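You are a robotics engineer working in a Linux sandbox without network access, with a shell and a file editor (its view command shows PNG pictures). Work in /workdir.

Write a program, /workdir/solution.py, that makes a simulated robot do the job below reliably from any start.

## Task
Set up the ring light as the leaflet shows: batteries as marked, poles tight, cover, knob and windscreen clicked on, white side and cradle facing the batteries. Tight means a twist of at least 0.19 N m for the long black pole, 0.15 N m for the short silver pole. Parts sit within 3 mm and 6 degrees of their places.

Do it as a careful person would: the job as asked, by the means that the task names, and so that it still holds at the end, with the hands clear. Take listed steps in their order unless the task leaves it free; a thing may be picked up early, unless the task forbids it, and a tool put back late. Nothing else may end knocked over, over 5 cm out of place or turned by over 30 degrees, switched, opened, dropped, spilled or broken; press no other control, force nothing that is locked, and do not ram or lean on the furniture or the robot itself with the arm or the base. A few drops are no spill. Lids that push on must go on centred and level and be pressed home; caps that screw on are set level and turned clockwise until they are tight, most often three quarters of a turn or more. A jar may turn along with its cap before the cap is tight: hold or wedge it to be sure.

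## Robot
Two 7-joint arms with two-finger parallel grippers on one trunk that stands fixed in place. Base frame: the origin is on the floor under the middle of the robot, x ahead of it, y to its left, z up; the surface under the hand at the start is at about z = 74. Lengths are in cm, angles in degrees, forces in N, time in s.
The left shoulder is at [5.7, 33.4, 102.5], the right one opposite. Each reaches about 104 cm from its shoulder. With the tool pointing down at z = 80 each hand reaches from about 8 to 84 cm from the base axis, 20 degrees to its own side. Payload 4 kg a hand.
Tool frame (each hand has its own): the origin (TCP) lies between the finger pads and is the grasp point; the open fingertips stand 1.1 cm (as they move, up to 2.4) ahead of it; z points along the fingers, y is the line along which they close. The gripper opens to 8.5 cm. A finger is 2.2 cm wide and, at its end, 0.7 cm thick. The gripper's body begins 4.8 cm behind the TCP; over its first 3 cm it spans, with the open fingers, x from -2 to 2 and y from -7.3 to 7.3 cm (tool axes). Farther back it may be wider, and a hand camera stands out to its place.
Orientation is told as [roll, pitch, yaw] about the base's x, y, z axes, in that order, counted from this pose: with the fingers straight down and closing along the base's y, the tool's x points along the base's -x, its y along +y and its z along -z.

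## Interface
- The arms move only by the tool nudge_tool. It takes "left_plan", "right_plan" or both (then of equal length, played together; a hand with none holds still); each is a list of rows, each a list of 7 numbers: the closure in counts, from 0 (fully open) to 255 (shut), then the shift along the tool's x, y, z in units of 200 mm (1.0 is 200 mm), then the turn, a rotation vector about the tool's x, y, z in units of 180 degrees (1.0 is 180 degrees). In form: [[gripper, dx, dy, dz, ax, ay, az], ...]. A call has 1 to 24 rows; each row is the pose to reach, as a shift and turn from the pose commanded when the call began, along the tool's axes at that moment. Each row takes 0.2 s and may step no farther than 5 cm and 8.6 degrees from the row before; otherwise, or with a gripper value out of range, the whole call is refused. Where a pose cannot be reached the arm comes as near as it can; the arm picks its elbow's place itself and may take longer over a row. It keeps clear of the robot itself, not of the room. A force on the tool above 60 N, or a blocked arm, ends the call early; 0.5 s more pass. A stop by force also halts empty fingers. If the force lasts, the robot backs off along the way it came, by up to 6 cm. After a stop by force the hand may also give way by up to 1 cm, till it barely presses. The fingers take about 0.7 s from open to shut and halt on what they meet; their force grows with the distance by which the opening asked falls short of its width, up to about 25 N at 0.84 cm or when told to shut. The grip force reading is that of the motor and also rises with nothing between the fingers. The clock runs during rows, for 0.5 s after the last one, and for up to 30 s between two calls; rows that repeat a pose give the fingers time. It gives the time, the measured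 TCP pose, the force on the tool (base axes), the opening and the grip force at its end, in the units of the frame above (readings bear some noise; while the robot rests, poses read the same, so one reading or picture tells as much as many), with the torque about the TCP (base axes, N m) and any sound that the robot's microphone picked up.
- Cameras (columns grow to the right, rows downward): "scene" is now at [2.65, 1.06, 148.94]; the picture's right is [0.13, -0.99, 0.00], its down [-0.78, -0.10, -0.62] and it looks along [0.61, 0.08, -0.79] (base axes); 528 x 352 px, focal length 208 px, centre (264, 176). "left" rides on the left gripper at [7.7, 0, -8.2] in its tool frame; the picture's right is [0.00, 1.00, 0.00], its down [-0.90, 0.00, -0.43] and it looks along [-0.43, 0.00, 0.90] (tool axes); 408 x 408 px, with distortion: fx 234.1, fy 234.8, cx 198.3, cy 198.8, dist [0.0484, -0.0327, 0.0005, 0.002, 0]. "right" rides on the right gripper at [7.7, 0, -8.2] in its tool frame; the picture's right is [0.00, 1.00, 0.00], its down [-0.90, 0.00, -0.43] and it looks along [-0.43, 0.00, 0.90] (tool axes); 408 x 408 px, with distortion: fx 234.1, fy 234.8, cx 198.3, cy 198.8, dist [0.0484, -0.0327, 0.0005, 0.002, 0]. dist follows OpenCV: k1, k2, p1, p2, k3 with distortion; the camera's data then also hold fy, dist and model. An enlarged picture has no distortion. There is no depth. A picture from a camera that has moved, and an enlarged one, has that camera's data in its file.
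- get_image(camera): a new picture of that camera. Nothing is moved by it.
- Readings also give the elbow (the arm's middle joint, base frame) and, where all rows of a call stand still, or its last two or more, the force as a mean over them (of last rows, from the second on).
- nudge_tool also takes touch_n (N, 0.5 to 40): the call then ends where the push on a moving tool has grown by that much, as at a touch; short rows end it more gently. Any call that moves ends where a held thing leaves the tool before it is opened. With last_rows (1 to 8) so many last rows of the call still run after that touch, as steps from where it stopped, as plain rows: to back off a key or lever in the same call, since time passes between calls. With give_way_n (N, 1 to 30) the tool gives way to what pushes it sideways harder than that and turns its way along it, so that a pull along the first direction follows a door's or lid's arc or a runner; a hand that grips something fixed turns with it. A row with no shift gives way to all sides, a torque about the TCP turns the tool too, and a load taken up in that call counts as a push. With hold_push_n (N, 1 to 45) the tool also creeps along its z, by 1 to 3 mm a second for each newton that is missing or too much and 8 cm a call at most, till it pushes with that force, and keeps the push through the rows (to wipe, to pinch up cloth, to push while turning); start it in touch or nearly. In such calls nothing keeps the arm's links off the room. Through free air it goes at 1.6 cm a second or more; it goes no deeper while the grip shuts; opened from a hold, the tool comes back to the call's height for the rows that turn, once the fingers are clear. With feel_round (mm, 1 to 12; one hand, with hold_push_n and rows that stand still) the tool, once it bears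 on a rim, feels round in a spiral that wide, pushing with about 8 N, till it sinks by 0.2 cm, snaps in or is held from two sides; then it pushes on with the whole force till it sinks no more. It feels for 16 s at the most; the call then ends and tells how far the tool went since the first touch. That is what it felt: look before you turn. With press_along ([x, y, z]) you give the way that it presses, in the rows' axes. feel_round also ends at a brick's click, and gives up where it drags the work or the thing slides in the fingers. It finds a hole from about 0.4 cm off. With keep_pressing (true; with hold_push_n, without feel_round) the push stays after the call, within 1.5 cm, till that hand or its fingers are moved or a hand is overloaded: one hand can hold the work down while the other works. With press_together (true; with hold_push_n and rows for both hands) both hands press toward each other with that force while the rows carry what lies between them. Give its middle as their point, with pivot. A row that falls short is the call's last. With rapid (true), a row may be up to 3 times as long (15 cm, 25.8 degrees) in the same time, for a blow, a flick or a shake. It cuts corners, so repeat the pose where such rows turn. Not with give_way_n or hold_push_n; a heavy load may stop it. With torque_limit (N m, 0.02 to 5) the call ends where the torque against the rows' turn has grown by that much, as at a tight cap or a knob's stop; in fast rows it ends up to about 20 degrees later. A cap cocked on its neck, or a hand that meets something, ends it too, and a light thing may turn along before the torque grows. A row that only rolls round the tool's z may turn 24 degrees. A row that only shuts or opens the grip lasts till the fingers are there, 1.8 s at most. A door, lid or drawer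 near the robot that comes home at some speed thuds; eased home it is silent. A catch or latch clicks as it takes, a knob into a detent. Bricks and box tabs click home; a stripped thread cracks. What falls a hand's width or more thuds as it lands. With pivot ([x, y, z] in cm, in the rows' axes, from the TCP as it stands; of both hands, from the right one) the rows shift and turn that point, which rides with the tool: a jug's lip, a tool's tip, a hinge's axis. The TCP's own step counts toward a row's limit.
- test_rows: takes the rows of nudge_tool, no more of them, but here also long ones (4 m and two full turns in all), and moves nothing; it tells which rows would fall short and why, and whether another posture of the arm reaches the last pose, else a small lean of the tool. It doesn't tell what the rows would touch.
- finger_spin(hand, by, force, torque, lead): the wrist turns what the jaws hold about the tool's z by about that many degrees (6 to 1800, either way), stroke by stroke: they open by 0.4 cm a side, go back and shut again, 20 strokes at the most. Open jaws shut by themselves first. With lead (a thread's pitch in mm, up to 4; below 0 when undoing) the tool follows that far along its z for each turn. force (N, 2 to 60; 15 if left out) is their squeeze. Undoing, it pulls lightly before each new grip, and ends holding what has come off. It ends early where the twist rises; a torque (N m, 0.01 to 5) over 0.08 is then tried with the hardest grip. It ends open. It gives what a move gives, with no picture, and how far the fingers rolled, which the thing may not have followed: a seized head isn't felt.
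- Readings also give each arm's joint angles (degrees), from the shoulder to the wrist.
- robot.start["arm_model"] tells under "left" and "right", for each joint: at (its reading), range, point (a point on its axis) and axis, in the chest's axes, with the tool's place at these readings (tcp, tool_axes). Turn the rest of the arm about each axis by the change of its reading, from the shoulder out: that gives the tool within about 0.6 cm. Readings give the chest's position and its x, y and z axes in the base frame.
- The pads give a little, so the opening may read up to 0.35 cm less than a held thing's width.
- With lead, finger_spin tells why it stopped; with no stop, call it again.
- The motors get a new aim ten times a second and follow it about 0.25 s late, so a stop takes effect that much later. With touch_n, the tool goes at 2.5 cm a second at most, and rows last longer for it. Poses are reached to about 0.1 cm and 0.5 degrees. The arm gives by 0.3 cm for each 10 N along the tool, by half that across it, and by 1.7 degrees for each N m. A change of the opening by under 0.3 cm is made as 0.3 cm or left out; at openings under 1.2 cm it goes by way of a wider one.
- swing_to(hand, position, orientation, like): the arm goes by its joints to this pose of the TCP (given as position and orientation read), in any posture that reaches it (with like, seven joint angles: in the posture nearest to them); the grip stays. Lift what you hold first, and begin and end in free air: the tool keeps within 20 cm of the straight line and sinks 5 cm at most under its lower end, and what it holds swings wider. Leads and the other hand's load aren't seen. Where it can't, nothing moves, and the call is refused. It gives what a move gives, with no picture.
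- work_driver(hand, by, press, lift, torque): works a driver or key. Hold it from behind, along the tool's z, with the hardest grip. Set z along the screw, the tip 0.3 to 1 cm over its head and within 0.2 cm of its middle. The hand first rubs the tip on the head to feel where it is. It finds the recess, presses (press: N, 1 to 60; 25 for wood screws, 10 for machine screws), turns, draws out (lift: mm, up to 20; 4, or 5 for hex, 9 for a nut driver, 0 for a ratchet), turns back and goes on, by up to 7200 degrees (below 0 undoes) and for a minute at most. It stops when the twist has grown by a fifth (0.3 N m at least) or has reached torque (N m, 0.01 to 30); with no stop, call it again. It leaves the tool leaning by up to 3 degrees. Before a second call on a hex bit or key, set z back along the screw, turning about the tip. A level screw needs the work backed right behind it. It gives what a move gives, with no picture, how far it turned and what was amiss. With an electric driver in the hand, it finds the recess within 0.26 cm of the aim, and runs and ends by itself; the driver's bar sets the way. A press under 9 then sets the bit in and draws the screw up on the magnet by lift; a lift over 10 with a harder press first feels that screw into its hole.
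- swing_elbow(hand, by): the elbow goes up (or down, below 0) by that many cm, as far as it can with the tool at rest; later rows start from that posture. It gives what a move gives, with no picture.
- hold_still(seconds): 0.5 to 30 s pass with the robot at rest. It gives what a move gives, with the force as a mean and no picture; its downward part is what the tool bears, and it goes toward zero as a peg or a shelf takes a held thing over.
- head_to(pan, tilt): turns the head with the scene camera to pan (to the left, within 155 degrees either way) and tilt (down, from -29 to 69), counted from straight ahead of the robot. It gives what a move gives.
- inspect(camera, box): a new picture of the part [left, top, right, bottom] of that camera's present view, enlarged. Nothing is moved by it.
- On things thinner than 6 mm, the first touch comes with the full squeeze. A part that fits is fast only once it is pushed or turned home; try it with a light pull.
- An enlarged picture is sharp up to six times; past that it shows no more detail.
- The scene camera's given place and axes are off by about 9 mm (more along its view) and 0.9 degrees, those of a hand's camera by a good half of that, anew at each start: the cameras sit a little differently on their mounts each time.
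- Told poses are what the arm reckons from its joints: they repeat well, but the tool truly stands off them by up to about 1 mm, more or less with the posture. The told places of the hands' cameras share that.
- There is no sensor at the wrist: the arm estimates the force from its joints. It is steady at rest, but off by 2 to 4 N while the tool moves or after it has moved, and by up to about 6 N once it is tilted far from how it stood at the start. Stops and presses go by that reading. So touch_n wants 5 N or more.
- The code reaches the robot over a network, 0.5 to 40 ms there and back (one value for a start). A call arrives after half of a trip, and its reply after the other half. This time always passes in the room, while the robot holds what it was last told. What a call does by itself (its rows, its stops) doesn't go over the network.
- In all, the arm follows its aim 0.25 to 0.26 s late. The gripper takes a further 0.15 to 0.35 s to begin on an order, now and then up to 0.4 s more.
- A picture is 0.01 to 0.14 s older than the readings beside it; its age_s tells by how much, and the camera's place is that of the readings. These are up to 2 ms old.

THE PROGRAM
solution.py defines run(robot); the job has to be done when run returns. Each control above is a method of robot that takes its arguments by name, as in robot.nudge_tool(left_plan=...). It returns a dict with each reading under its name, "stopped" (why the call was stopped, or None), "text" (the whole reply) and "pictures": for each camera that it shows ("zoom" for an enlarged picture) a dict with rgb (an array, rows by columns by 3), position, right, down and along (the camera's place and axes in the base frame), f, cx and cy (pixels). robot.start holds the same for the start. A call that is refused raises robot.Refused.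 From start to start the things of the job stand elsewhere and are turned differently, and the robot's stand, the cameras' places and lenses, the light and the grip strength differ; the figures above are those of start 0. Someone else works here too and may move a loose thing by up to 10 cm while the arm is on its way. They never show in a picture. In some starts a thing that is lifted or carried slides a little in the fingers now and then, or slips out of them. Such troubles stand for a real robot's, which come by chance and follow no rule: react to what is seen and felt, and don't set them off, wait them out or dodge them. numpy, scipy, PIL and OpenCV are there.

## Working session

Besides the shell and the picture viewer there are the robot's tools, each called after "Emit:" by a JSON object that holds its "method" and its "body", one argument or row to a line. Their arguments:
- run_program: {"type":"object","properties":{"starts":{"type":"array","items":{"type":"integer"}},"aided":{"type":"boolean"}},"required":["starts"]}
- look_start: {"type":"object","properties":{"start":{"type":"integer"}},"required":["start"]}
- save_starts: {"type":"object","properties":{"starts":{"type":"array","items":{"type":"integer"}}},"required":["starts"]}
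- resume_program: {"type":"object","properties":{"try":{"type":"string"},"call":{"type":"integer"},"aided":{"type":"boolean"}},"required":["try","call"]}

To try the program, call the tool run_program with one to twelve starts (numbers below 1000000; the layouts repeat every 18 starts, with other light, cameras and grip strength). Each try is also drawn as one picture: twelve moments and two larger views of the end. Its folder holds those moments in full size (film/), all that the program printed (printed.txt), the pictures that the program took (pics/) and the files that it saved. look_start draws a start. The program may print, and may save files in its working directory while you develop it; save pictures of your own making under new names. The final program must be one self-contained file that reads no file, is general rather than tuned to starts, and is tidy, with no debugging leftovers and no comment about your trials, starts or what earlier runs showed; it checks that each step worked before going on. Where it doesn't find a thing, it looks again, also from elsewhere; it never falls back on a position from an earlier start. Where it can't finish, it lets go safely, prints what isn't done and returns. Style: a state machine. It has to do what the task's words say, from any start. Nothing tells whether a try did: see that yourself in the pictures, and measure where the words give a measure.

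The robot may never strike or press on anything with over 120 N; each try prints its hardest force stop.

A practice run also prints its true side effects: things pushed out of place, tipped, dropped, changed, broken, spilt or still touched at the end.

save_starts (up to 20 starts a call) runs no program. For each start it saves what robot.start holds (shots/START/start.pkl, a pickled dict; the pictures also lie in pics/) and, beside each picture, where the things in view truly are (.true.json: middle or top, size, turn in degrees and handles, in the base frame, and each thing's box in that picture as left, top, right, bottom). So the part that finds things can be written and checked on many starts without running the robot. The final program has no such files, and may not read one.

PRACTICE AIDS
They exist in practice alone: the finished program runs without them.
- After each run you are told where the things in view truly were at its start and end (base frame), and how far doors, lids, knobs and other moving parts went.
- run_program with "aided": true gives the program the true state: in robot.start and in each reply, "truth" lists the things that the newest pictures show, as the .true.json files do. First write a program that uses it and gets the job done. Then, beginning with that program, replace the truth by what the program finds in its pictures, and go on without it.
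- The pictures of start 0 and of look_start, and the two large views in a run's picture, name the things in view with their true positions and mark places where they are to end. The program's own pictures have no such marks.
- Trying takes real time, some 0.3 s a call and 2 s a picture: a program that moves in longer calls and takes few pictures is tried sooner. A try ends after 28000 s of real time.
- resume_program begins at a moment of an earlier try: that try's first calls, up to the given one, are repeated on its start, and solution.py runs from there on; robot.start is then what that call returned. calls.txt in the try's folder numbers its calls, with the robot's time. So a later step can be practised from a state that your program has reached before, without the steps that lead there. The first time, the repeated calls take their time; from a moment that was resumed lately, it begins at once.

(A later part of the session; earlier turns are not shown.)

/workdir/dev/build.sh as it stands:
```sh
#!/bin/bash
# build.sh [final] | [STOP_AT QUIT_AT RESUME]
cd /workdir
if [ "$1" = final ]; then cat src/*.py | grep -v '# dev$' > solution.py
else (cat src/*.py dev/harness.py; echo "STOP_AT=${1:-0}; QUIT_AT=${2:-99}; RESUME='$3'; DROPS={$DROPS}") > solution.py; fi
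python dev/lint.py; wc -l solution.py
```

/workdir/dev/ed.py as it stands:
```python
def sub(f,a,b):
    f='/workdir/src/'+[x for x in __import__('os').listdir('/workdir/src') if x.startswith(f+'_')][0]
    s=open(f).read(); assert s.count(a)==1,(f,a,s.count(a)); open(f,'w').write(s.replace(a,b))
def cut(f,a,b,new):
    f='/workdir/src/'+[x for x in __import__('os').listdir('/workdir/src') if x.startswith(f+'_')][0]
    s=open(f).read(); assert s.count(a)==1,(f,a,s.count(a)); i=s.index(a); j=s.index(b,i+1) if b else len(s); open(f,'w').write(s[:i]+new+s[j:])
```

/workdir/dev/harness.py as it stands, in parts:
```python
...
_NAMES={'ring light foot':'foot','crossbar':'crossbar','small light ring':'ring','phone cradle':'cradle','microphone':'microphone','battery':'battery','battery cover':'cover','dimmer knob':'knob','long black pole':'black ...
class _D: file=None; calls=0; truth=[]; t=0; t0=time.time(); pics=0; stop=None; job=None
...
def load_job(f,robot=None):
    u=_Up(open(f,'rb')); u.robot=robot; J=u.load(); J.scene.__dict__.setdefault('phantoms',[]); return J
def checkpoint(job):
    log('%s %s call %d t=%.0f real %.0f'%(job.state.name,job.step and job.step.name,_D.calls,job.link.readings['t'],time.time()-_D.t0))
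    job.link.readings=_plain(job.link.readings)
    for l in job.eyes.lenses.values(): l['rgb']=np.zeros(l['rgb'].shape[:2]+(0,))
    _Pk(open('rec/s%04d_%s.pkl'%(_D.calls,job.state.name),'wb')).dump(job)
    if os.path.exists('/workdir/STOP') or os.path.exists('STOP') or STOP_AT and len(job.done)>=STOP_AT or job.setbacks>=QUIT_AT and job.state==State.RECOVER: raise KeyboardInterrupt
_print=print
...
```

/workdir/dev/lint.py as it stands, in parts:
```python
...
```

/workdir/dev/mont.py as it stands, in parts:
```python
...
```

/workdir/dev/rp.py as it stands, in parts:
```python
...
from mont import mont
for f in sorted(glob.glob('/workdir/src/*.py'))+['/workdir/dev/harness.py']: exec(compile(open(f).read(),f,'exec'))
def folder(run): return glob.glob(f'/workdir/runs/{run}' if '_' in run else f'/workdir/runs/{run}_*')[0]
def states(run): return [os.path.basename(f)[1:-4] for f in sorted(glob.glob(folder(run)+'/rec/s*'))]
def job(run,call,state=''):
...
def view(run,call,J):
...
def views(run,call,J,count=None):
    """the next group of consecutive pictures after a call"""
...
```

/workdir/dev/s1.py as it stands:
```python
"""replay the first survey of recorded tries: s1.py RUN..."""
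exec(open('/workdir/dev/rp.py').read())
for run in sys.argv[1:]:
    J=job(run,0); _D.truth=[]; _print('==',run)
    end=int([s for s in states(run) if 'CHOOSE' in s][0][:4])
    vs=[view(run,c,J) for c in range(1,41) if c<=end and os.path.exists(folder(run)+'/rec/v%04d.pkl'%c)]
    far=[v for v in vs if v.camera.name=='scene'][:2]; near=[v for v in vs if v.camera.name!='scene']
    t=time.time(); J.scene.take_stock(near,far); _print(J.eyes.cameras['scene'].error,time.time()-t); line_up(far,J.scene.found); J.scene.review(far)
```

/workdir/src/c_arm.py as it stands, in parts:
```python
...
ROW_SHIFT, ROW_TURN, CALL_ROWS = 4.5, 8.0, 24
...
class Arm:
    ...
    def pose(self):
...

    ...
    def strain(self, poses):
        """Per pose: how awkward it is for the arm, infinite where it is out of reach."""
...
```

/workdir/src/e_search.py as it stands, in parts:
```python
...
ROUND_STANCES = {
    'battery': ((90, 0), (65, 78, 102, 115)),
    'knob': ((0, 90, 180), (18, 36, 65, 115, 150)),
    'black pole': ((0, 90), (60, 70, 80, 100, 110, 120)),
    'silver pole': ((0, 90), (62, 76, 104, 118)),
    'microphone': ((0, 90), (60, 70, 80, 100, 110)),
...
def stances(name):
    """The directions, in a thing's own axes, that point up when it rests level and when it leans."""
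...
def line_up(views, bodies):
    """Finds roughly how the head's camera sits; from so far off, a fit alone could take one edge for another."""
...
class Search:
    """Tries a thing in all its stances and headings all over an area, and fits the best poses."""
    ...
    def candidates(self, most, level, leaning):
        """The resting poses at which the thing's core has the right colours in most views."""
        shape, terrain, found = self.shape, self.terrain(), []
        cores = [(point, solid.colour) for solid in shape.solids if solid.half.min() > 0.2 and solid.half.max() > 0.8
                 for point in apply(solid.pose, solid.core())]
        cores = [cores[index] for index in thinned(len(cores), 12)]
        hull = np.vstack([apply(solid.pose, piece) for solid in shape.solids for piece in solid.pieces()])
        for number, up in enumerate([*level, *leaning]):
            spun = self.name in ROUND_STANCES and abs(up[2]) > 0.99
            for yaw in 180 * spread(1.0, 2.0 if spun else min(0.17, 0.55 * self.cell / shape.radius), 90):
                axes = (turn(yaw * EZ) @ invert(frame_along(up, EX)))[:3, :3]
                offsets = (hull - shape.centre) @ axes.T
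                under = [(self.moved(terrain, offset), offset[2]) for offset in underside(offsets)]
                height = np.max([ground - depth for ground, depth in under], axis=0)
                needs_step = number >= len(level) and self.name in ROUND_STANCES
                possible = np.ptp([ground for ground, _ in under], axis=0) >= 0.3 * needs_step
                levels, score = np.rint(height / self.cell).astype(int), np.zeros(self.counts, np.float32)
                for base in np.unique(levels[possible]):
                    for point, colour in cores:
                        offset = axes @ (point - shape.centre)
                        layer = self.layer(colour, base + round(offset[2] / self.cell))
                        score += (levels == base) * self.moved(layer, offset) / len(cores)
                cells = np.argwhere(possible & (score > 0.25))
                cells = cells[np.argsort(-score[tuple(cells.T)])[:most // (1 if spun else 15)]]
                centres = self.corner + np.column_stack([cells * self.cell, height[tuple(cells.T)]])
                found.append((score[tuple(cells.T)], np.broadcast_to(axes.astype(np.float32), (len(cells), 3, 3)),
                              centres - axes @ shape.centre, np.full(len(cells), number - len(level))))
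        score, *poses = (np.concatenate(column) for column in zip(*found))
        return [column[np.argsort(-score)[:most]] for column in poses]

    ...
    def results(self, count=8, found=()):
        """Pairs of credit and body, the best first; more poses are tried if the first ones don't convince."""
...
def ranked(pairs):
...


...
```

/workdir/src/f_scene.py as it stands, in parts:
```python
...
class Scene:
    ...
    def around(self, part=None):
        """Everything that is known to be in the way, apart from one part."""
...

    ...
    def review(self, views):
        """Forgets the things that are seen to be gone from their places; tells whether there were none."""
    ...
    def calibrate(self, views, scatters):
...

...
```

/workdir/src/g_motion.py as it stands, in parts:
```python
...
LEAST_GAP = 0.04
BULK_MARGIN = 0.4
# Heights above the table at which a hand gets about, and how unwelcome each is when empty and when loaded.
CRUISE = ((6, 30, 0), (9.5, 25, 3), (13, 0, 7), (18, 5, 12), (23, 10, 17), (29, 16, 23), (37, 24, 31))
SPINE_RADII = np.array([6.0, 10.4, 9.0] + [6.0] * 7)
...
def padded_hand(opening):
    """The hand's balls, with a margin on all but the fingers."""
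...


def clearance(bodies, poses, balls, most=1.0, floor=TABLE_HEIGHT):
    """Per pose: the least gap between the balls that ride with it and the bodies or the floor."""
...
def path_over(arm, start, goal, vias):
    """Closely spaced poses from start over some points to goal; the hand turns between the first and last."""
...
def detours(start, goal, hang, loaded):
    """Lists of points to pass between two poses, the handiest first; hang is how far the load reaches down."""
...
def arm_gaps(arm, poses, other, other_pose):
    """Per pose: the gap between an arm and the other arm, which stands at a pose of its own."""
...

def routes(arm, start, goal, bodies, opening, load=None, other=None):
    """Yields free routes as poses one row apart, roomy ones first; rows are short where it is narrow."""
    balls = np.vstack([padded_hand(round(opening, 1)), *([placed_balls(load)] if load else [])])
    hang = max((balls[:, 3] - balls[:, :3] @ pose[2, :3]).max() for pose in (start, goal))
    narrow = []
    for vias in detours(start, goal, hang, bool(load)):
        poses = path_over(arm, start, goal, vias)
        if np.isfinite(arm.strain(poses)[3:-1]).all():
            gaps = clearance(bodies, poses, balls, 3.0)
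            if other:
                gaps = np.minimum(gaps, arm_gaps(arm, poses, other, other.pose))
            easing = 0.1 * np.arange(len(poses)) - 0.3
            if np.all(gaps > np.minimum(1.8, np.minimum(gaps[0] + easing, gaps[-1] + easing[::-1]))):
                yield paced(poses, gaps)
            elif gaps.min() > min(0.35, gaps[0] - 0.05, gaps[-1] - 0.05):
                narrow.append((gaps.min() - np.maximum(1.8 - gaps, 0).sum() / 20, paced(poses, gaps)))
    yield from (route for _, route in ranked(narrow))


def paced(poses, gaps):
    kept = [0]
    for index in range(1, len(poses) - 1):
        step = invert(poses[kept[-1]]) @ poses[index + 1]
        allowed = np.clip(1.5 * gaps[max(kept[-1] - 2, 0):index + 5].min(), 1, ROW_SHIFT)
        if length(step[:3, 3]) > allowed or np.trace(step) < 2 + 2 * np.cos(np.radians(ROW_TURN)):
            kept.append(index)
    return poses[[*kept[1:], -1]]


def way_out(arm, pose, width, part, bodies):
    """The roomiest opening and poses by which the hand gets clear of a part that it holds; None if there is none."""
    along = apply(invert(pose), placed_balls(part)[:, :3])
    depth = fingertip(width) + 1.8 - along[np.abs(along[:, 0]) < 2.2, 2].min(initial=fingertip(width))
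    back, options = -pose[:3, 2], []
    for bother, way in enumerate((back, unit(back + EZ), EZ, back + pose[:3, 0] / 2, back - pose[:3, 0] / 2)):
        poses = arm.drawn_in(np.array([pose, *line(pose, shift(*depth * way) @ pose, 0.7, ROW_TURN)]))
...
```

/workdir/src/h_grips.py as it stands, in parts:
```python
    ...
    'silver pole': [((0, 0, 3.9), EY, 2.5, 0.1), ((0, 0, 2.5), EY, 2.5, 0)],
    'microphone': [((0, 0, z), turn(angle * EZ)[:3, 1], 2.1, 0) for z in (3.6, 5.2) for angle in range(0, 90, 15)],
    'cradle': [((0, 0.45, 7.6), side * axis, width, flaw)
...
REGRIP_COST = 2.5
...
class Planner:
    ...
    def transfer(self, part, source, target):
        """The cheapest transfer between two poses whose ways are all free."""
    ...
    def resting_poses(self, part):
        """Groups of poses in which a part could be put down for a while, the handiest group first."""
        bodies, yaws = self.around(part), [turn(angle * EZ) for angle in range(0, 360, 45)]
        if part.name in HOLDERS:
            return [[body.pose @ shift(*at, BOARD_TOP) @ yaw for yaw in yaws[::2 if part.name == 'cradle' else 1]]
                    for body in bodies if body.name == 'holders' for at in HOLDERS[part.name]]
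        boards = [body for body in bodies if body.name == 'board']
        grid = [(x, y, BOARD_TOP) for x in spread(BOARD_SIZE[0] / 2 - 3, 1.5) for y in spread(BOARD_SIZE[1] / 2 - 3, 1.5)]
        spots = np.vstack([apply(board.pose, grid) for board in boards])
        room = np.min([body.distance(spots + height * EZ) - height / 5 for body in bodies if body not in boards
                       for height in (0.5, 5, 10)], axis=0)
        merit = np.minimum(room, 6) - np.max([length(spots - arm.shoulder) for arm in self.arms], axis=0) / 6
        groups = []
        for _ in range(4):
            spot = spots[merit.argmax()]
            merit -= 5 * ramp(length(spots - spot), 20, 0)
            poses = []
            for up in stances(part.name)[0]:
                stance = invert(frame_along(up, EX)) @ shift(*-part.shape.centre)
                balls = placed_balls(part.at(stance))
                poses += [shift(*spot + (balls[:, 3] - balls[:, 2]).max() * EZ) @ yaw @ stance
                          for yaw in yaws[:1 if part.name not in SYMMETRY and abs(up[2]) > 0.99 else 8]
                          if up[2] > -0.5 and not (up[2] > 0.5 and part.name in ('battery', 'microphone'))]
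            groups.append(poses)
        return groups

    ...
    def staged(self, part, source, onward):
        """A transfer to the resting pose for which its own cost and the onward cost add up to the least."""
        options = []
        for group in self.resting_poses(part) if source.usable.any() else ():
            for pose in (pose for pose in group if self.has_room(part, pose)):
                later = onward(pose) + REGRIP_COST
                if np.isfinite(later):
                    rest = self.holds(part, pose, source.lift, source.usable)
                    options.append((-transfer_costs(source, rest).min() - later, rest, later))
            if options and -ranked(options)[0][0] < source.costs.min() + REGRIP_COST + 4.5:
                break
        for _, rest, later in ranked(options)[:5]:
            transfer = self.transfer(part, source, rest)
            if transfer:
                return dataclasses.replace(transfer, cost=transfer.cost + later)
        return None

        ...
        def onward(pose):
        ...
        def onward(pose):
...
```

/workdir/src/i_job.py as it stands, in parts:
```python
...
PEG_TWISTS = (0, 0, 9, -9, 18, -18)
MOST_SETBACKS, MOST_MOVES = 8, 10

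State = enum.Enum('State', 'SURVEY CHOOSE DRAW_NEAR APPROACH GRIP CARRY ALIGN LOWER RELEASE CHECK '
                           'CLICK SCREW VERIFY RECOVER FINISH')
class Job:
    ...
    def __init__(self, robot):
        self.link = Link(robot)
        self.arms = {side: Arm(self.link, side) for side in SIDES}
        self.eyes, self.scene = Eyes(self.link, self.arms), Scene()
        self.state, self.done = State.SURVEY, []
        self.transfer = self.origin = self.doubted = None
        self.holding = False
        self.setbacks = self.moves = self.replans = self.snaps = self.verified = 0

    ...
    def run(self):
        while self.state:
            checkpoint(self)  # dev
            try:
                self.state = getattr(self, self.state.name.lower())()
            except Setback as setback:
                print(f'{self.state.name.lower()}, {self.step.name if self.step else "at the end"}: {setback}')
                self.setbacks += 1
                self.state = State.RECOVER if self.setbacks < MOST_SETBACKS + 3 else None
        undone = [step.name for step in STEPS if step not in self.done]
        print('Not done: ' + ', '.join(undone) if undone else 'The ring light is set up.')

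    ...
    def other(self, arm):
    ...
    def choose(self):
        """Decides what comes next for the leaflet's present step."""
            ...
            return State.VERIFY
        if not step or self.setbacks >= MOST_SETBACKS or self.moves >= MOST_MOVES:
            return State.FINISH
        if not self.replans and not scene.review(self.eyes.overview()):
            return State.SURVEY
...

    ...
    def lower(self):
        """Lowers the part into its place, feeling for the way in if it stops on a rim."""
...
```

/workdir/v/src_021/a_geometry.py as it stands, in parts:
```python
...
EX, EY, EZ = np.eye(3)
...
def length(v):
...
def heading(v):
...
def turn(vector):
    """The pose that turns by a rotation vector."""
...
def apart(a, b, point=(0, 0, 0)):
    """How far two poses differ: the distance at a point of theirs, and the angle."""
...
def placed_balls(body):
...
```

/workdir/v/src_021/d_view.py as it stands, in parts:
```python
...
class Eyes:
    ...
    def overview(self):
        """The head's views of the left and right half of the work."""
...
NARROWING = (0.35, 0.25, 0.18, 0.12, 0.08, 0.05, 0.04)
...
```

View /workdir/v/a.png

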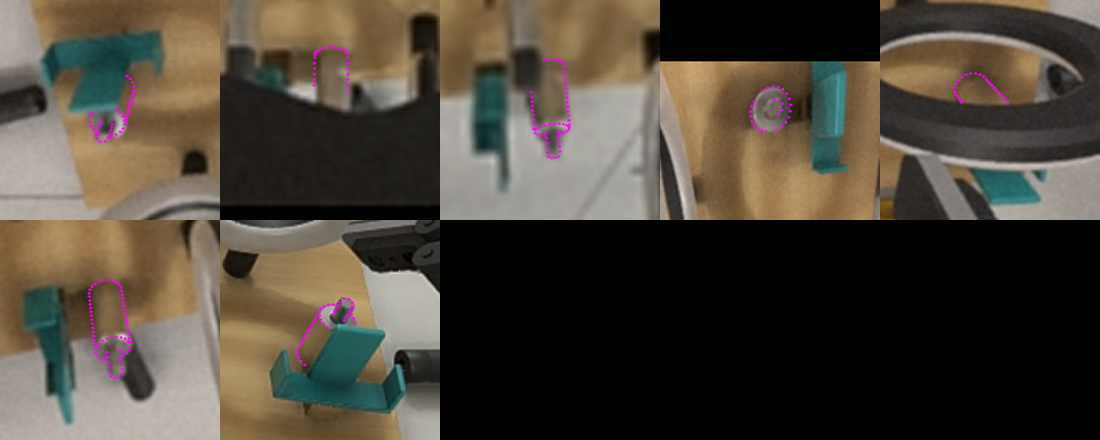

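```bash
cd /workdir && cat > /tmp/e.py <<'E'
exec(open('/workdir/dev/ed.py').read())
sub('e','''                cells = np.argwhere(possible & (score > 0.25))
                cells = cells[np.argsort(-score[tuple(cells.T)])[:most // (1 if spun else 15)]]
''','''                cells = np.argwhere(possible & (score > 0.25))
                if self.name in ROUND_STANCES:
                    score += 0.15 * spun - 0.7 * cv2.blur(score, (15, 15))
                cells = cells[np.argsort(-score[tuple(cells.T)])[:most // (4 if spun else 15)]]
''')
sub('e','''"""The resting poses at which the thing's core has the right colours in most views."""''','''"""The resting poses at which the thing's core stands out by its colours in most views."""''')
sub('h','''    'microphone': [((0, 0, z), turn(angle * EZ)[:3, 1], 2.1, 0) for z in (3.6, 5.2) for angle in range(0, 90, 15)],''','''    'microphone': [((0, 0, z), turn(angle * EZ)[:3, 1], 2.1, flaw)
                   for z, flaw in ((3.6, 0), (5.2, 0), (2.7, 0.7)) for angle in range(0, 90, 15)],''')
sub('h','''            for up in stances(part.name)[0]:
''','''            for up in ups:
''')
sub('h','''        groups = []
        for _ in range(4):''','''        merit -= length(spots - part.centre) / 12
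        groups, ups = [], stances(part.name)[0]
        if part.name == 'microphone':
            ups = [turn(heading(part.pose[2]) * EZ)[:3, :3] @ up for up in ups]
        for _ in range(4):''')
sub('h',"later = onward(pose) + REGRIP_COST\n","later = onward(pose) + REGRIP_COST + apart(pose, part.pose)[0] / 30\n")
sub('i',"if not step or self.setbacks >= MOST_SETBACKS or self.moves >= MOST_MOVES:","if not step or self.setbacks >= MOST_SETBACKS or self.moves >= MOST_MOVES or self.link.readings['t'] > MOST_TIME:")
sub('i',"MOST_SETBACKS, MOST_MOVES = 8, 10","MOST_SETBACKS, MOST_MOVES, MOST_TIME = 8, 10, 3600")
sub('i',"if not self.replans and not scene.review(self.eyes.overview()):","if self.previous not in (State.SURVEY, State.APPROACH) and not scene.review(self.eyes.overview()):")
sub('i',"self.state, self.done = State.SURVEY, []","self.state, self.previous, self.done = State.SURVEY, None, []")
sub('i',"self.state = getattr(self, self.state.name.lower())()","self.previous, self.state = self.state, getattr(self, self.state.name.lower())()")
s=open('/workdir/dev/harness.py').read()
s=s.replace("if os.path.exists('/workdir/STOP') or","if time.time()-_D.t0>2100 or os.path.exists('/workdir/STOP') or").replace("J.scene.__dict__.setdefault('phantoms',[]);","J.scene.__dict__.setdefault('phantoms',[]); J.__dict__.setdefault('previous',None);")
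open('/workdir/dev/harness.py','w').write(s)
E
python /tmp/e.py; grep -n -A3 'def heading' src/a_geometry.py; sed -n 100,135p src/b_shapes.py
cat > dev/s2.py <<'E'
"""re-search some parts in the first survey of recorded tries: s2.py NAMES RUN..."""
exec(open('/workdir/dev/rp.py').read())
for run in sys.argv[2:]:
    run=os.path.basename(run)
    end=int([s for s in states(run) if 'CHOOSE' in s][0][:4]); J=job(run,end,'CHOOSE'); sc=J.scene; _D.truth=[]
    vs=[view(run,c,J) for c in range(1,41) if c<=end and os.path.exists(folder(run)+'/rec/v%04d.pkl'%c)]
    far=[v for v in vs if v.camera.name=='scene']
    if run in('024_start13','024_start15'): line_up(far,sc.found); sc.calibrate(vs,(.5,.4,*NARROWING))
    out=run
    for name in sys.argv[1].split(','):
        p=[t for t in sc.things if t.name==name][0]; kn=[b for b in sc.around(p) if b.name not in('behind','holders','racks')]
        t=time.time(); S=Search(name,vs,kn); res=S.results(); t=time.time()-t
        tr=min([t['centre'] for t in _D.truth if _NAMES.get(t['name'])==name],key=lambda c:length(c-p.centre))
        ax,o,st=S.candidates(12000,*stances(name)); d=length(o+ax@S.shape.centre-tr)
        out+=' | %s %.2f e%.1f rank %s wrong %.2f'%(name[:3],res[0][0],length(res[0][1].centre-tr),np.flatnonzero(d<.7)[:1],max([0]+[c for c,b in res if length(b.centre-tr)>2.5]))
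    _print(out,flush=True)
E
R=($(ls -d runs/02[34]_*)); (python dev/s2.py 'silver pole,microphone,black pole' ${R[@]:0:6} > /tmp/o1 2>&1 & python dev/s2.py 'silver pole,microphone,black pole' ${R[@]:6} > /tmp/o2 2>&1; wait); cat /tmp/o1 /tmp/o2
```

```text
44:def heading(v):
45-    return np.degrees(np.arctan2(v[1], v[0]))
46-
47-
    if name not in SYMMETRY:
        return frame_along(pose[:3, 2], like[:3, 0], pose[:3, 3])
    return max(pose @ spins(name), key=lambda option: option[:3, 0] @ like[:3, 0])


@dataclasses.dataclass(frozen=True, eq=False)
class Step:
    """One part's step on the leaflet."""
    name: str
    seat: np.ndarray  # the part's pose in the foot's axes
    depth: float  # how far it slides into or onto its seat
    parent: str = 'foot'
    proud: float = 0.0  # how high it stands until it is clicked or screwed home
    click: float = 0.0  # the push that clicks it home, in N
    twist: float = 0.0  # the twist at which it is tight, in N m


STEPS = (
    *[Step('battery', shift(*bay, 2.33) @ turn(90 * EY) @ shift(z=-2.5), 1.2, proud=0.4, click=14)
      for bay in BAYS],
    Step('cover', shift(*BAYS[1], PLATE_TOP), 1.5, proud=0.12, click=27),
    Step('knob', shift(*KNOB_SHAFT, 1.9), 1.2, proud=0.12, click=27),
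    Step('crossbar', shift(*POST, 4.6), 3.0),
    Step('black pole', shift(*POST, 6.2), 1.4, proud=0.37, twist=0.19),
    Step('silver pole', shift(*POST, 13.25), 1.4, 'black pole', proud=0.37, twist=0.15),
    Step('cradle', shift(-SOCKET_OFFSET, POST[1], 5.0), 2.0, 'crossbar'),
    Step('microphone', shift(SOCKET_OFFSET, POST[1], 5.0), 2.0, 'crossbar'),
    Step('windscreen', shift(SOCKET_OFFSET, POST[1], 11.2), 2.2, 'microphone', proud=0.3, click=11),
    Step('ring', shift(*POST, 18.3), 2.0, 'silver pole'),
)


# ----------------------------------------------------------------------------- the gripper

WIDE_OPEN = 8.5
CAMERA_MOUNT = frame_along((-0.43, 0, 0.9028), EY, (7.67, 0, -8.1))
023_start0 | sil 0.59 e0.2 rank [3307] wrong 0.50 | mic 0.60 e0.1 rank [0] wrong 0.38 | bla 0.63 e0.1 rank [2] wrong 0.24
023_start1 | sil 0.73 e0.0 rank [38] wrong 0.57 | mic 0.70 e0.1 rank [2] wrong 0.38 | bla 0.80 e0.1 rank [4] wrong 0.43
023_start17 | sil 0.72 e0.1 rank [421] wrong 0.47 | mic 0.61 e0.1 rank [0] wrong 0.45 | bla 0.84 e0.1 rank [98] wrong 0.57
023_start4 | sil 0.64 e0.2 rank [1911] wrong 0.57 | mic 0.65 e0.2 rank [0] wrong 0.39 | bla 0.52 e0.1 rank [0] wrong 0.34
023_start6 | sil 0.62 e0.5 rank [2314] wrong 0.54 | mic 0.70 e0.1 rank [3] wrong 0.40 | bla 0.47 e0.0 rank [0] wrong 0.43
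023_start8 | sil 0.73 e0.1 rank [7] wrong 0.54 | mic 0.64 e0.2 rank [10] wrong 0.42 | bla 0.59 e0.1 rank [3] wrong 0.36
024_start10 | sil 0.79 e0.0 rank [16] wrong 0.48 | mic 0.76 e0.1 rank [1] wrong 0.38 | bla 0.86 e0.1 rank [26] wrong 0.05
024_start11 | sil 0.79 e0.0 rank [15] wrong 0.54 | mic 0.62 e0.1 rank [2] wrong 0.41 | bla 0.54 e0.0 rank [5] wrong 0.30
  line up 3.06 5.48 [ 0.   0.   1.   1.8  0.3 -1. ]
024_start13 | sil 0.72 e0.1 rank [5] wrong 0.57 | mic 0.63 e0.1 rank [1] wrong 0.40 | bla 0.81 e0.1 rank [2] wrong 0.39
024_start14 | sil 0.72 e0.1 rank [46] wrong 0.54 | mic 0.72 e0.1 rank [1] wrong 0.41 | bla 0.51 e0.1 rank [0] wrong 0.42
  line up 2.65 5.24 [ 0.   0.  -1.   1.5  0.9 -1. ]
024_start15 | sil 0.69 e0.1 rank [76] wrong 0.53 | mic 0.64 e0.1 rank [1] wrong 0.41 | bla 0.67 e0.1 rank [9] wrong 0.32
024_start7 | sil 0.76 e0.0 rank [11] wrong 0.58 | mic 0.66 e0.1 rank [0] wrong 0.39 | bla 0.52 e0.1 rank [2] wrong 0.36
```

```bash
cd /workdir && cat > dev/c1.py <<'E'
"""replay the planning of a CHOOSE state: c1.py RUN:CALL..."""
exec(open('/workdir/dev/rp.py').read())
for a in sys.argv[1:]:
    run,call=a.split(':'); J=job(run,int(call),'CHOOSE'); J.previous=State.SURVEY; J.setbacks=0
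    for i in range(4):
        t=time.time()
        try: s=J.choose()
        except Setback as e: _print(a,e,time.time()-t); break
        _print(a,s,'%.0fs'%(time.time()-t))
        if s!=State.APPROACH or J.transfer.final: break
        J.transfer.part.pose=J.transfer.target
E
python dev/c1.py 024_start7:441 024_start11:438; cat src/c_arm.py | sed -n '/^class Link/,$p'; grep -n 'ROW_SHIFT' src/*.py | head -2
```

```text
  plan microphone right final=False cost 8.7 w 2.1 tilt 8>15 grip [ 1.39 -1.39  3.59] pick [ 68.37 -23.86  77.3 ] put [ 59.8  -40.06  78.06]
024_start7:441 State.APPROACH 23s
  plan microphone right final=True cost 4.0 w 2.1 tilt 47>45 grip [ 0.85 -1.47  4.59] pick [ 60.25 -41.06  77.75] put [ 64.89 -19.95  83.51]
024_start7:441 State.APPROACH 3s
  plan microphone left final=False cost 9.1 w 2.1 tilt 18>18 grip [1.7  0.98 2.71] pick [73.25 -7.   76.97] put [76.95 15.85 78.1 ]
024_start11:438 State.APPROACH 25s
  plan microphone left final=True cost 3.1 w 2.1 tilt 46>45 grip [1.47 0.85 6.19] pick [77.   19.34 77.84] put [74.29 10.   85.16]
024_start11:438 State.APPROACH 2s
class Link:
    """Passes calls to the robot, and keeps the newest readings and the count of snaps heard."""

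    def __init__(self, robot):
        self.robot, self.readings, self.snaps = robot, robot.start, 0

    def call(self, control, **arguments):
        try:
            reply = getattr(self.robot, control)(**arguments)
        except self.robot.Refused as refusal:
            raise Setback(f'{control} was refused: {refusal}') from refusal
        if 'left_position' in reply:
            self.readings = reply
        self.snaps += 'snap' in str(reply.get('heard'))
        return reply


def tool_axes(postures):
    forearm = Rotation.from_euler('ZY', postures[:, [0, 2]], degrees=True)
    return (forearm * Rotation.from_euler('ZYZ', postures[:, 3:] + (0, 0, 180), degrees=True)).as_matrix()


class Arm:
    """One arm: its readings, a model of its reach, and its motions."""

    def __init__(self, link, side):
        self.link, self.side, self.sign = link, side, SIDES[side]
        model = link.robot.start['arm_model'][side]
        points = np.array(model['point'] + [model['tcp']]) + link.readings['chest position']
        self.shoulder = np.append(points[0, :2], points[1, 2])
        self.upper, self.fore, self.hand = length(points[[3, 5, 7]] - points[[1, 3, 5]])
        self.span = self.upper + self.fore - 0.55
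        self.closure, self.idle_force = 0, 0.0

    def reading(self, name):
        return np.array(self.link.readings[f'{self.side}_{name}'], float)

    @property
    def pose(self):
        axes = Rotation.from_euler('xyz', self.reading('orientation'), degrees=True).as_matrix()
        return frame(axes @ TOOL_DOWN, self.reading('position'))

    @property
    def opening(self):
        return round(float(self.reading('opening')), 2)

    def balls(self):
        """Balls in the base frame that fill the whole arm as it stands."""
        hand, pose, elbow = hand_balls(round(self.opening, 1)), self.pose, self.reading('elbow')
        links = np.vstack([np.linspace(apply(pose, -self.hand * EZ), elbow, 9),
                           np.linspace(elbow, self.shoulder, 11)])
        return np.vstack([np.column_stack([apply(pose, hand[:, :3]), hand[:, 3]]),
                          np.column_stack([links, np.full(len(links), 6.0)])])

    # The model takes the elbow to stand straight above the line from shoulder to wrist.

    def wrist_offsets(self, poses):
        return poses[..., :3, 3] - self.hand * poses[..., :3, 2] - self.shoulder

    def postures(self, poses):
        """Per pose: the arm's heading, the pitch of upper arm and forearm, and the wrist's three angles."""
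        offset = self.wrist_offsets(poses)
        distance = length(offset)

        def corner(near, far):
            return np.arccos(np.clip((near ** 2 + distance ** 2 - far ** 2) / (2 * near * distance), -1, 1))

        bearing, slope = np.arctan2(offset[:, 1], offset[:, 0]), np.arccos(offset[:, 2] / distance)
        upper, fore = slope - corner(self.upper, self.fore), slope + corner(self.fore, self.upper)
        forearm = Rotation.from_euler('ZY', np.column_stack([bearing, fore])).as_matrix()
        wrist = forearm.transpose(0, 2, 1) @ poses[:, :3, :3]
        return np.degrees(np.column_stack([
            bearing, upper, fore, np.arctan2(wrist[:, 1, 2], wrist[:, 0, 2]),
            np.arccos(np.clip(wrist[:, 2, 2], -1, 1)), np.arctan2(-wrist[:, 2, 1], wrist[:, 2, 0])]))

    def strain(self, poses):
        """Per pose: how awkward it is for the arm, infinite where it is out of reach."""
        distance = length(self.wrist_offsets(poses))
        twist, bend, roll = np.abs(self.postures(poses)[:, 3:]).T
        strain = (ramp(twist, 50, 120) + 2 * ramp(bend, 35, 10) + 2 * ramp(bend, 95, MOST_BEND)
                  + 2 * ramp(roll, 115, 160) + roll / 600 + ramp(distance, self.span - 1.5, self.span) / 2)
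        strain += ramp(-self.sign * poses[:, 1, 3], 12, 42)
        possible = (distance > 32) & (distance < self.span + 0.05) & (bend > 10) & (bend < MOST_BEND)
        return np.where(possible & (twist < 120) & (roll < 160), strain, np.inf)

    def drawn_in(self, poses):
        """The poses, shifted level toward the shoulder as far as the arm's length asks."""
        offset, poses = self.wrist_offsets(poses), poses.copy()
        excess = length(offset[:, :2]) - np.sqrt(np.maximum(self.span ** 2 - offset[:, 2] ** 2, 0))
        poses[:, :2, 3] -= np.maximum(excess, 0)[:, None] * unit(offset[:, :2])
        return poses

    def eased(self, poses):
        """The poses, drawn in and leant as far as the arm's length and the wrist's stop ask."""
        poses = self.drawn_in(poses)
        postures = self.postures(poses)
        postures[:, 4] = np.minimum(postures[:, 4], MOST_BEND - 0.3)
        poses[:, :3, :3] = tool_axes(postures)
        return self.drawn_in(poses)

    def rows(self, poses):
        rows, turned = [], np.zeros(3)
        for step in invert(self.pose) @ np.array(poses):
            short = turn_of(step)
            turned = min(short, short - 360 * unit(short), key=lambda vector, last=turned: length(vector - last))
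            rows.append([self.closure, *map(float, step[:3, 3] / 20), *map(float, turned / 180)])
        return rows

    def can_follow(self, poses):
        """Asks the robot whether the arm, as it stands, gets through these poses."""
        rows = self.rows(np.array(poses)[thinned(len(poses), CALL_ROWS)])
        return 'fall short' not in self.link.call('test_rows', **{f'{self.side}_plan': rows})['text']

    def play(self, rows, **options):
        """Plays one call of rows; tells whether it ended at a touch that its options felt for."""
        stopped = self.link.call('nudge_tool', **{f'{self.side}_plan': rows}, **options)['stopped'] or ''
        touched = 'as was asked' in stopped or 'left the tool' in stopped or 'feel_round' in options
        if stopped and not (options and touched):
            raise Setback(stopped)
        return bool(stopped)

    def follow(self, poses, **options):
        """Goes through poses that lie one row apart; tells whether it ended at a touch."""
        for part in np.array_split(np.array(poses), -(-len(poses) // (CALL_ROWS - 3))):
            if self.play(self.rows([*line(self.pose, part[0], ROW_SHIFT + 0.4, ROW_TURN + 0.5), *part[1:]]),
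                         **options):
                return True
        return False

    def move(self, goal, step=2.0, **options):
        return self.follow(line(self.pose, goal, step, ROW_TURN), **options)

    def swing(self, goal):
        """Goes to a pose by the joints, into the posture that the model assumes."""
        bearing, upper, fore, twist, bend, roll = self.postures(goal[None])[0]
        joints = [-self.sign * bearing, upper, 0, fore - upper, self.sign * twist, bend, self.sign * roll]
        angles = Rotation.from_matrix(goal[:3, :3] @ TOOL_DOWN).as_euler('xyz', degrees=True)
        self.link.call('swing_to', hand=self.side, position=goal[:3, 3].tolist(),
                       orientation=angles.tolist(), like=[float(joint) for joint in joints])

    def unwind(self):
        """Rolls the hand back to the middle of its range."""
        roll = self.postures(self.pose[None])[0, 5]
        self.follow([self.pose @ turn(angle * EZ) for angle in np.linspace(0, -roll, int(abs(roll) / 7.5) + 2)[1:]])

    def still_rows(self, count):
        return [[self.closure, 0, 0, 0, 0, 0, 0]] * count

    def set_opening(self, opening):
        closure = int(np.clip(round(255 * (1 - opening / WIDE_OPEN)), 0, 255))
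        if closure != self.closure:
            self.closure = closure
            for _ in range(3):
                if not self.link.call('nudge_tool', **{f'{self.side}_plan': self.still_rows(1)})['stopped']:
                    break

    def tare(self):
        """Notes what the force reads in free air."""
        self.idle_force = self.reading('contact_force')[2]

    @property
    def bearing(self):
        """How hard the tool presses down."""
        return self.reading('contact_force')[2] - self.idle_force

    def creep(self, goal, touch=7.0):
        """Goes slowly toward a pose until something really is in the way; tells how far short it stayed."""
        for _ in range(3):
            before = self.pose
            if not self.move(goal, 0.3, touch_n=touch) or apart(before, self.pose)[0] < 0.2:
                break
            if apart(goal, self.pose)[0] < 0.8:
                break
        return apart(goal, self.pose)[0]

    def press(self, force, **options):
        """Presses straight down, then eases off; tells the pose that it reached."""
        self.play(self.still_rows(8), hold_push_n=float(np.clip(force + self.idle_force, 1, 45)),
                  press_along=(-self.pose[2, :3]).tolist(), **options)
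        reached = self.pose
        for _ in range(4):
            if self.bearing < 5 or self.pose[2, 3] > reached[2, 3] + 0.1:
                break
            self.play(self.rows([shift(z=min(0.04 * self.bearing, 1.2)) @ self.pose]))
        return reached

    def screw(self, twist):
        """Turns what lies between the fingers clockwise; tells whether it got as tight as asked."""
        for _ in range(5):
            stopped = self.link.call('finger_spin', hand=self.side, by=1500, force=15, torque=twist,
                                     lead=THREAD_LEAD)['stopped']
            self.closure = int(round(255 * (1 - self.opening / WIDE_OPEN)))
            if stopped:
                return 'twist' in stopped
        return False
src/c_arm.py:7:ROW_SHIFT, ROW_TURN, CALL_ROWS = 4.5, 8.0, 24
src/c_arm.py:139:            if self.play(self.rows([*line(self.pose, part[0], ROW_SHIFT + 0.4, ROW_TURN + 0.5), *part[1:]]),
```

```bash
cd /workdir && grep -n 'MOST_TIME\|self.previous' src/i_job.py | cut -c1-160 && grep -n '2100' dev/harness.py | cut -c1-120 && ls runs | tail -3 && ls STOP 2>/dev/null; ps aux | grep -c '[p]ython'
```

```text
16:MOST_SETBACKS, MOST_MOVES, MOST_TIME = 8, 10, 3600
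29:        self.state, self.previous, self.done = State.SURVEY, None, []
42:                self.previous, self.state = self.state, getattr(self, self.state.name.lower())()
147:        if not step or self.setbacks >= MOST_SETBACKS or self.moves >= MOST_MOVES or self.link.readings['t'] > MOST_TIME:
149:        if self.previous not in (State.SURVEY, State.APPROACH) and not scene.review(self.eyes.overview()):
63:    if time.time()-_D.t0>2100 or os.path.exists('/workdir/STOP') or os.path.exists('STOP') or STOP_AT and len(job.don
024_start14
024_start15
024_start7
1
```

```bash
cd /workdir && cat > /tmp/e.py <<'E'
exec(open('/workdir/dev/ed.py').read())
cut('g','def routes(','def paced(','''def routes(arm, start, goal, bodies, opening, load=None, other=None):
    """Yields free routes as poses one row apart, roomy ones first; rows are short where it is narrow."""
    balls = np.vstack([padded_hand(round(opening, 1)), *([placed_balls(load)] if load else [])])
    hang = max((balls[:, 3] - balls[:, :3] @ pose[2, :3]).max() for pose in (start, goal))

    def room(poses):
        return np.minimum(clearance(bodies, poses, balls, 3.0), arm_gaps(arm, poses, other, other.pose) if other else 3)

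    narrow = []
    for vias in detours(start, goal, hang, bool(load)):
        poses = path_over(arm, start, goal, vias)
        if np.isfinite(arm.strain(poses)[3:-1]).all():
            gaps, easing = room(poses), 0.1 * np.arange(len(poses)) - 0.3
            if np.all(gaps > np.minimum(1.8, np.minimum(gaps[0] + easing, gaps[-1] + easing[::-1]))):
                poses = lowered(arm, poses, room) if load and other else poses
                yield paced(poses, room(poses), bool(load))
            elif gaps.min() > min(0.35, gaps[0] - 0.05, gaps[-1] - 0.05):
                narrow.append((gaps.min() - np.maximum(1.8 - gaps, 0).sum() / 20, paced(poses, gaps, bool(load))))
    yield from (route for _, route in ranked(narrow))


def lowered(arm, poses, room):
    """A route's poses, let down to just above the things on the way, as a load is best carried."""
    drops, index = np.zeros(len(poses)), np.arange(1, len(poses) - 1)
    while len(index):
        trial = poses[index]
        trial[:, 2, 3] -= drops[index] + 1
        index = index[(room(trial) > 2.4) & np.isfinite(arm.strain(trial))]
        drops[index] += 1
    order, result = np.arange(len(poses)), poses.copy()
    result[:, 2, 3] = (poses[:, 2, 3] - drops - 1.2 * np.abs(order - order[:, None])).max(axis=1)
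    return result


''')
sub('g','def paced(poses, gaps):\n','def paced(poses, gaps, loaded):\n')
sub('g','.min(), 1, ROW_SHIFT)','.min(), 1, LOADED_SHIFT if loaded else ROW_SHIFT)')
sub('g','BULK_MARGIN = 0.4\n','BULK_MARGIN = 0.4\nLOADED_SHIFT = 2.4\n')
E
python /tmp/e.py; cat dev/p3.py | head -20; sed -n 1,92p src/b_shapes.py
```

```text
exec(open('/workdir/dev/ds.py').read())
def layout(s):
    d=pickle.load(open(glob.glob(f'/workdir/runs/01[678]_start{s+18}/shots.pkl')[0],'rb'))
    class R: start=d['start']
    link=Link(R); arms=[Arm(link,k) for k in SIDES]
    B=[Body(n,SHAPES[n],p) for n,p in pickle.load(open(f'/workdir/v/layout{s}.pkl','rb'))]; foot=B[0]
    back=max(placed_balls(b)[:,0].max()+(8 if b.name=='board' else 3) for b in B)
    B.append(Body('behind',Shape(Box((40,160),(0,12),'any')),shift(back+20,0,74)))
    if s in(13,16,17): foot.pose=shift(-4.5 if s<17 else -2.7)@foot.pose
    return arms,B,foot


# ----------------------------------------------------------------------------- the kit
# A part's origin is the middle of its underside, and its z axis points up, as assembled.
# On the foot, x runs from the batteries to the knob and y from the batteries to the post.

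TABLE_HEIGHT = 74.0
PLATE_TOP = 1.6
POST = (0.0, 5.5)
KNOB_SHAFT = (4.5, -4.5)
BAYS = ((-2.5, 0.0), (-2.5, -3.0), (-2.5, -6.0))
SOCKET_OFFSET = 10.5
THREAD_LEAD = 1.25
BOARD_SIZE, BOARD_TOP = (26.0, 21.0), 1.1
HOLDERS = {'ring': ((3, 6.5), (-5, -5.5), (-10, -5.5)), 'cradle': ((-9.6, 6.2), (7.5, -5.0))}
RING_FACE = shift(z=10.6) @ turn(90 * EX)


def bay_solids(x, y):
    solids = [Box((4.8, 1.12), (1.63, 1.63), 'any', (x, y), kind='print')]
    for end in (-1, 1):
        solids += [Box((0.26, 1.0), (PLATE_TOP, 2.75), 'metal', (x + 2.74 * end, y), 0.1),
                   Box((0.2, 1.77), (PLATE_TOP, 2.4), 'dark', (x + 3.0 * end, y), kind='quiet')]
        solids += [Box((0.55, 0.3), (PLATE_TOP, 2.4), 'dark', (x + 2.0 * end, y + side), kind='quiet')
                   for side in (-0.89, 0.89)]
    return solids


def crossbar_solids(end):
    socket = (end * SOCKET_OFFSET, 0)
    return [Box((8.4, 1.15), (0.25, 1.25), 'dark', (end * 5.4, 0), 0.15),
            Box((2.1, 2.1), (0, 2.4), 'dark', socket),
            Box((1.5, 1.5), (2.4, 2.4), 'dark', socket, kind='hole')]


SHAPES = {
    'foot': Shape(
        Box((15, 17), (0, PLATE_TOP), 'dark', fillet=0.3),
        Round((2.0, 1.4), (PLATE_TOP, 2.6), 'dark', POST, rims=(False, False)),
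        Round(1.4, (2.6, 4.6), 'dark', POST, rims=(False, True)),
        Box((1.34, 1.34), (4.6, 6.2), 'metal', POST, 0.1),
        Round(0.4, (6.2, 7.6), 'metal', POST, (0, 0.15), rims=(False, True)),
        Round(1.3, (PLATE_TOP, 1.9), 'dark', KNOB_SHAFT),
        Round(0.28, (1.9, 3.0), 'metal', KNOB_SHAFT, (0, 0.12), rims=(False, True)),
        *[solid for bay in BAYS for solid in bay_solids(*bay)]),
    'board': Shape(Box(BOARD_SIZE, (0, BOARD_TOP), 'wood')),
    'racks': Shape(*[Box((9.8, 0.6), (BOARD_TOP, 1.9), 'wood', (-6.3, y)) for y in (-8.35, -4.73)]),
    'holders': Shape(
        *[Box((2.1, 2.1), (BOARD_TOP, 3.1), 'wood', at) for at in HOLDERS['cradle']],
        *[Round(0.3, (BOARD_TOP, 2.1), 'wood', at) for at in HOLDERS['ring'][1:]],
        Round(0.45, (BOARD_TOP, 3.1), 'wood', HOLDERS['ring'][0])),
    'battery': Shape(
        Round(0.7, (0, 3.3), 'green', fillet=(0.05, 0), rims=(True, False)),
        Round(0.7, (3.3, 5.0), 'orange', fillet=(0, 0.05))),
    'cover': Shape(
        Box((6.8, 8.7), (0, 1.85), 'grey', fillet=0.05),
        Box((1.2, 4.3), (1.65, 3.2), 'grey', fillet=0.15)),
    'knob': Shape(
        Round(1.2, (0, 1.8), 'red', fillet=(0.03, 0.25)),
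        Round(0.42, (0, 0), 'any', rims=(True, False))),
    'crossbar': Shape(
        Box((2.8, 2.8), (0, 1.6), 'dark'),
        Box((1.47, 1.47), (1.6, 1.6), 'dark', kind='hole'),
        *crossbar_solids(-1), *crossbar_solids(1)),
    'black pole': Shape(
        Round(1.25, (0, 7.0), 'dark', fillet=(0.05, 0.1)),
        Round(0.4, (7.0, 8.4), 'metal', fillet=(0, 0.15), rims=(False, True))),
    'silver pole': Shape(
        Round(1.25, (0, 5.0), 'metal', fillet=(0.05, 0.08)),
        Round(0.43, (5.0, 7.0), 'metal', fillet=(0, 0.15), rims=(False, True))),
    'cradle': Shape(
        Box((3.1, 0.6), (2.3, 9.0), 'teal', (0, 0.45), 0.12),
        Box((7.95, 2.19), (2.08, 2.57), 'teal', (0, -0.32), 0.1),
        *[Box((0.36, 2.19), (2.3, 5.14), 'teal', (x, -0.32), 0.1) for x in (-3.8, 3.8)],
        Box((1.17, 1.17), (0, 2.08), 'dark')),
    'microphone': Shape(
        Round(1.05, (2.3, 6.1), 'metal', fillet=(0.1, 0.1)),
        Round(0.94, (6.1, 8.4), 'dark', fillet=(0, 0.5)),
        Box((1.17, 1.17), (0, 2.3), 'dark')),
    'windscreen': Shape(
        Round(1.7, (0, 3.8), 'yellow', fillet=(0.05, 1.35)),
        Round(1.12, (0, 0), 'any', rims=(True, False))),
    'ring': Shape(
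        Round(8.0, (-1.08, 0.08), 'dark', pose=RING_FACE, bore=5.22, fillet=(0.5, 0)),
        Round(7.92, (0.08, 0.98), 'white', pose=RING_FACE, bore=5.25, fillet=(0, 0.85), rims=(False, True)),
        Round(1.08, (0, 3.0), 'dark', rims=(True, False))),
}
# How many turns about its z axis leave a thing the same; the others are round.
SYMMETRY = {'foot': 1, 'cradle': 1, 'ring': 1, 'board': 2, 'cover': 2, 'crossbar': 2, 'microphone': 4}


@functools.cache
```

```bash
cd /workdir && DROPS="'*':0.45" dev/build.sh 0 4
```

```text
2444 solution.py
```

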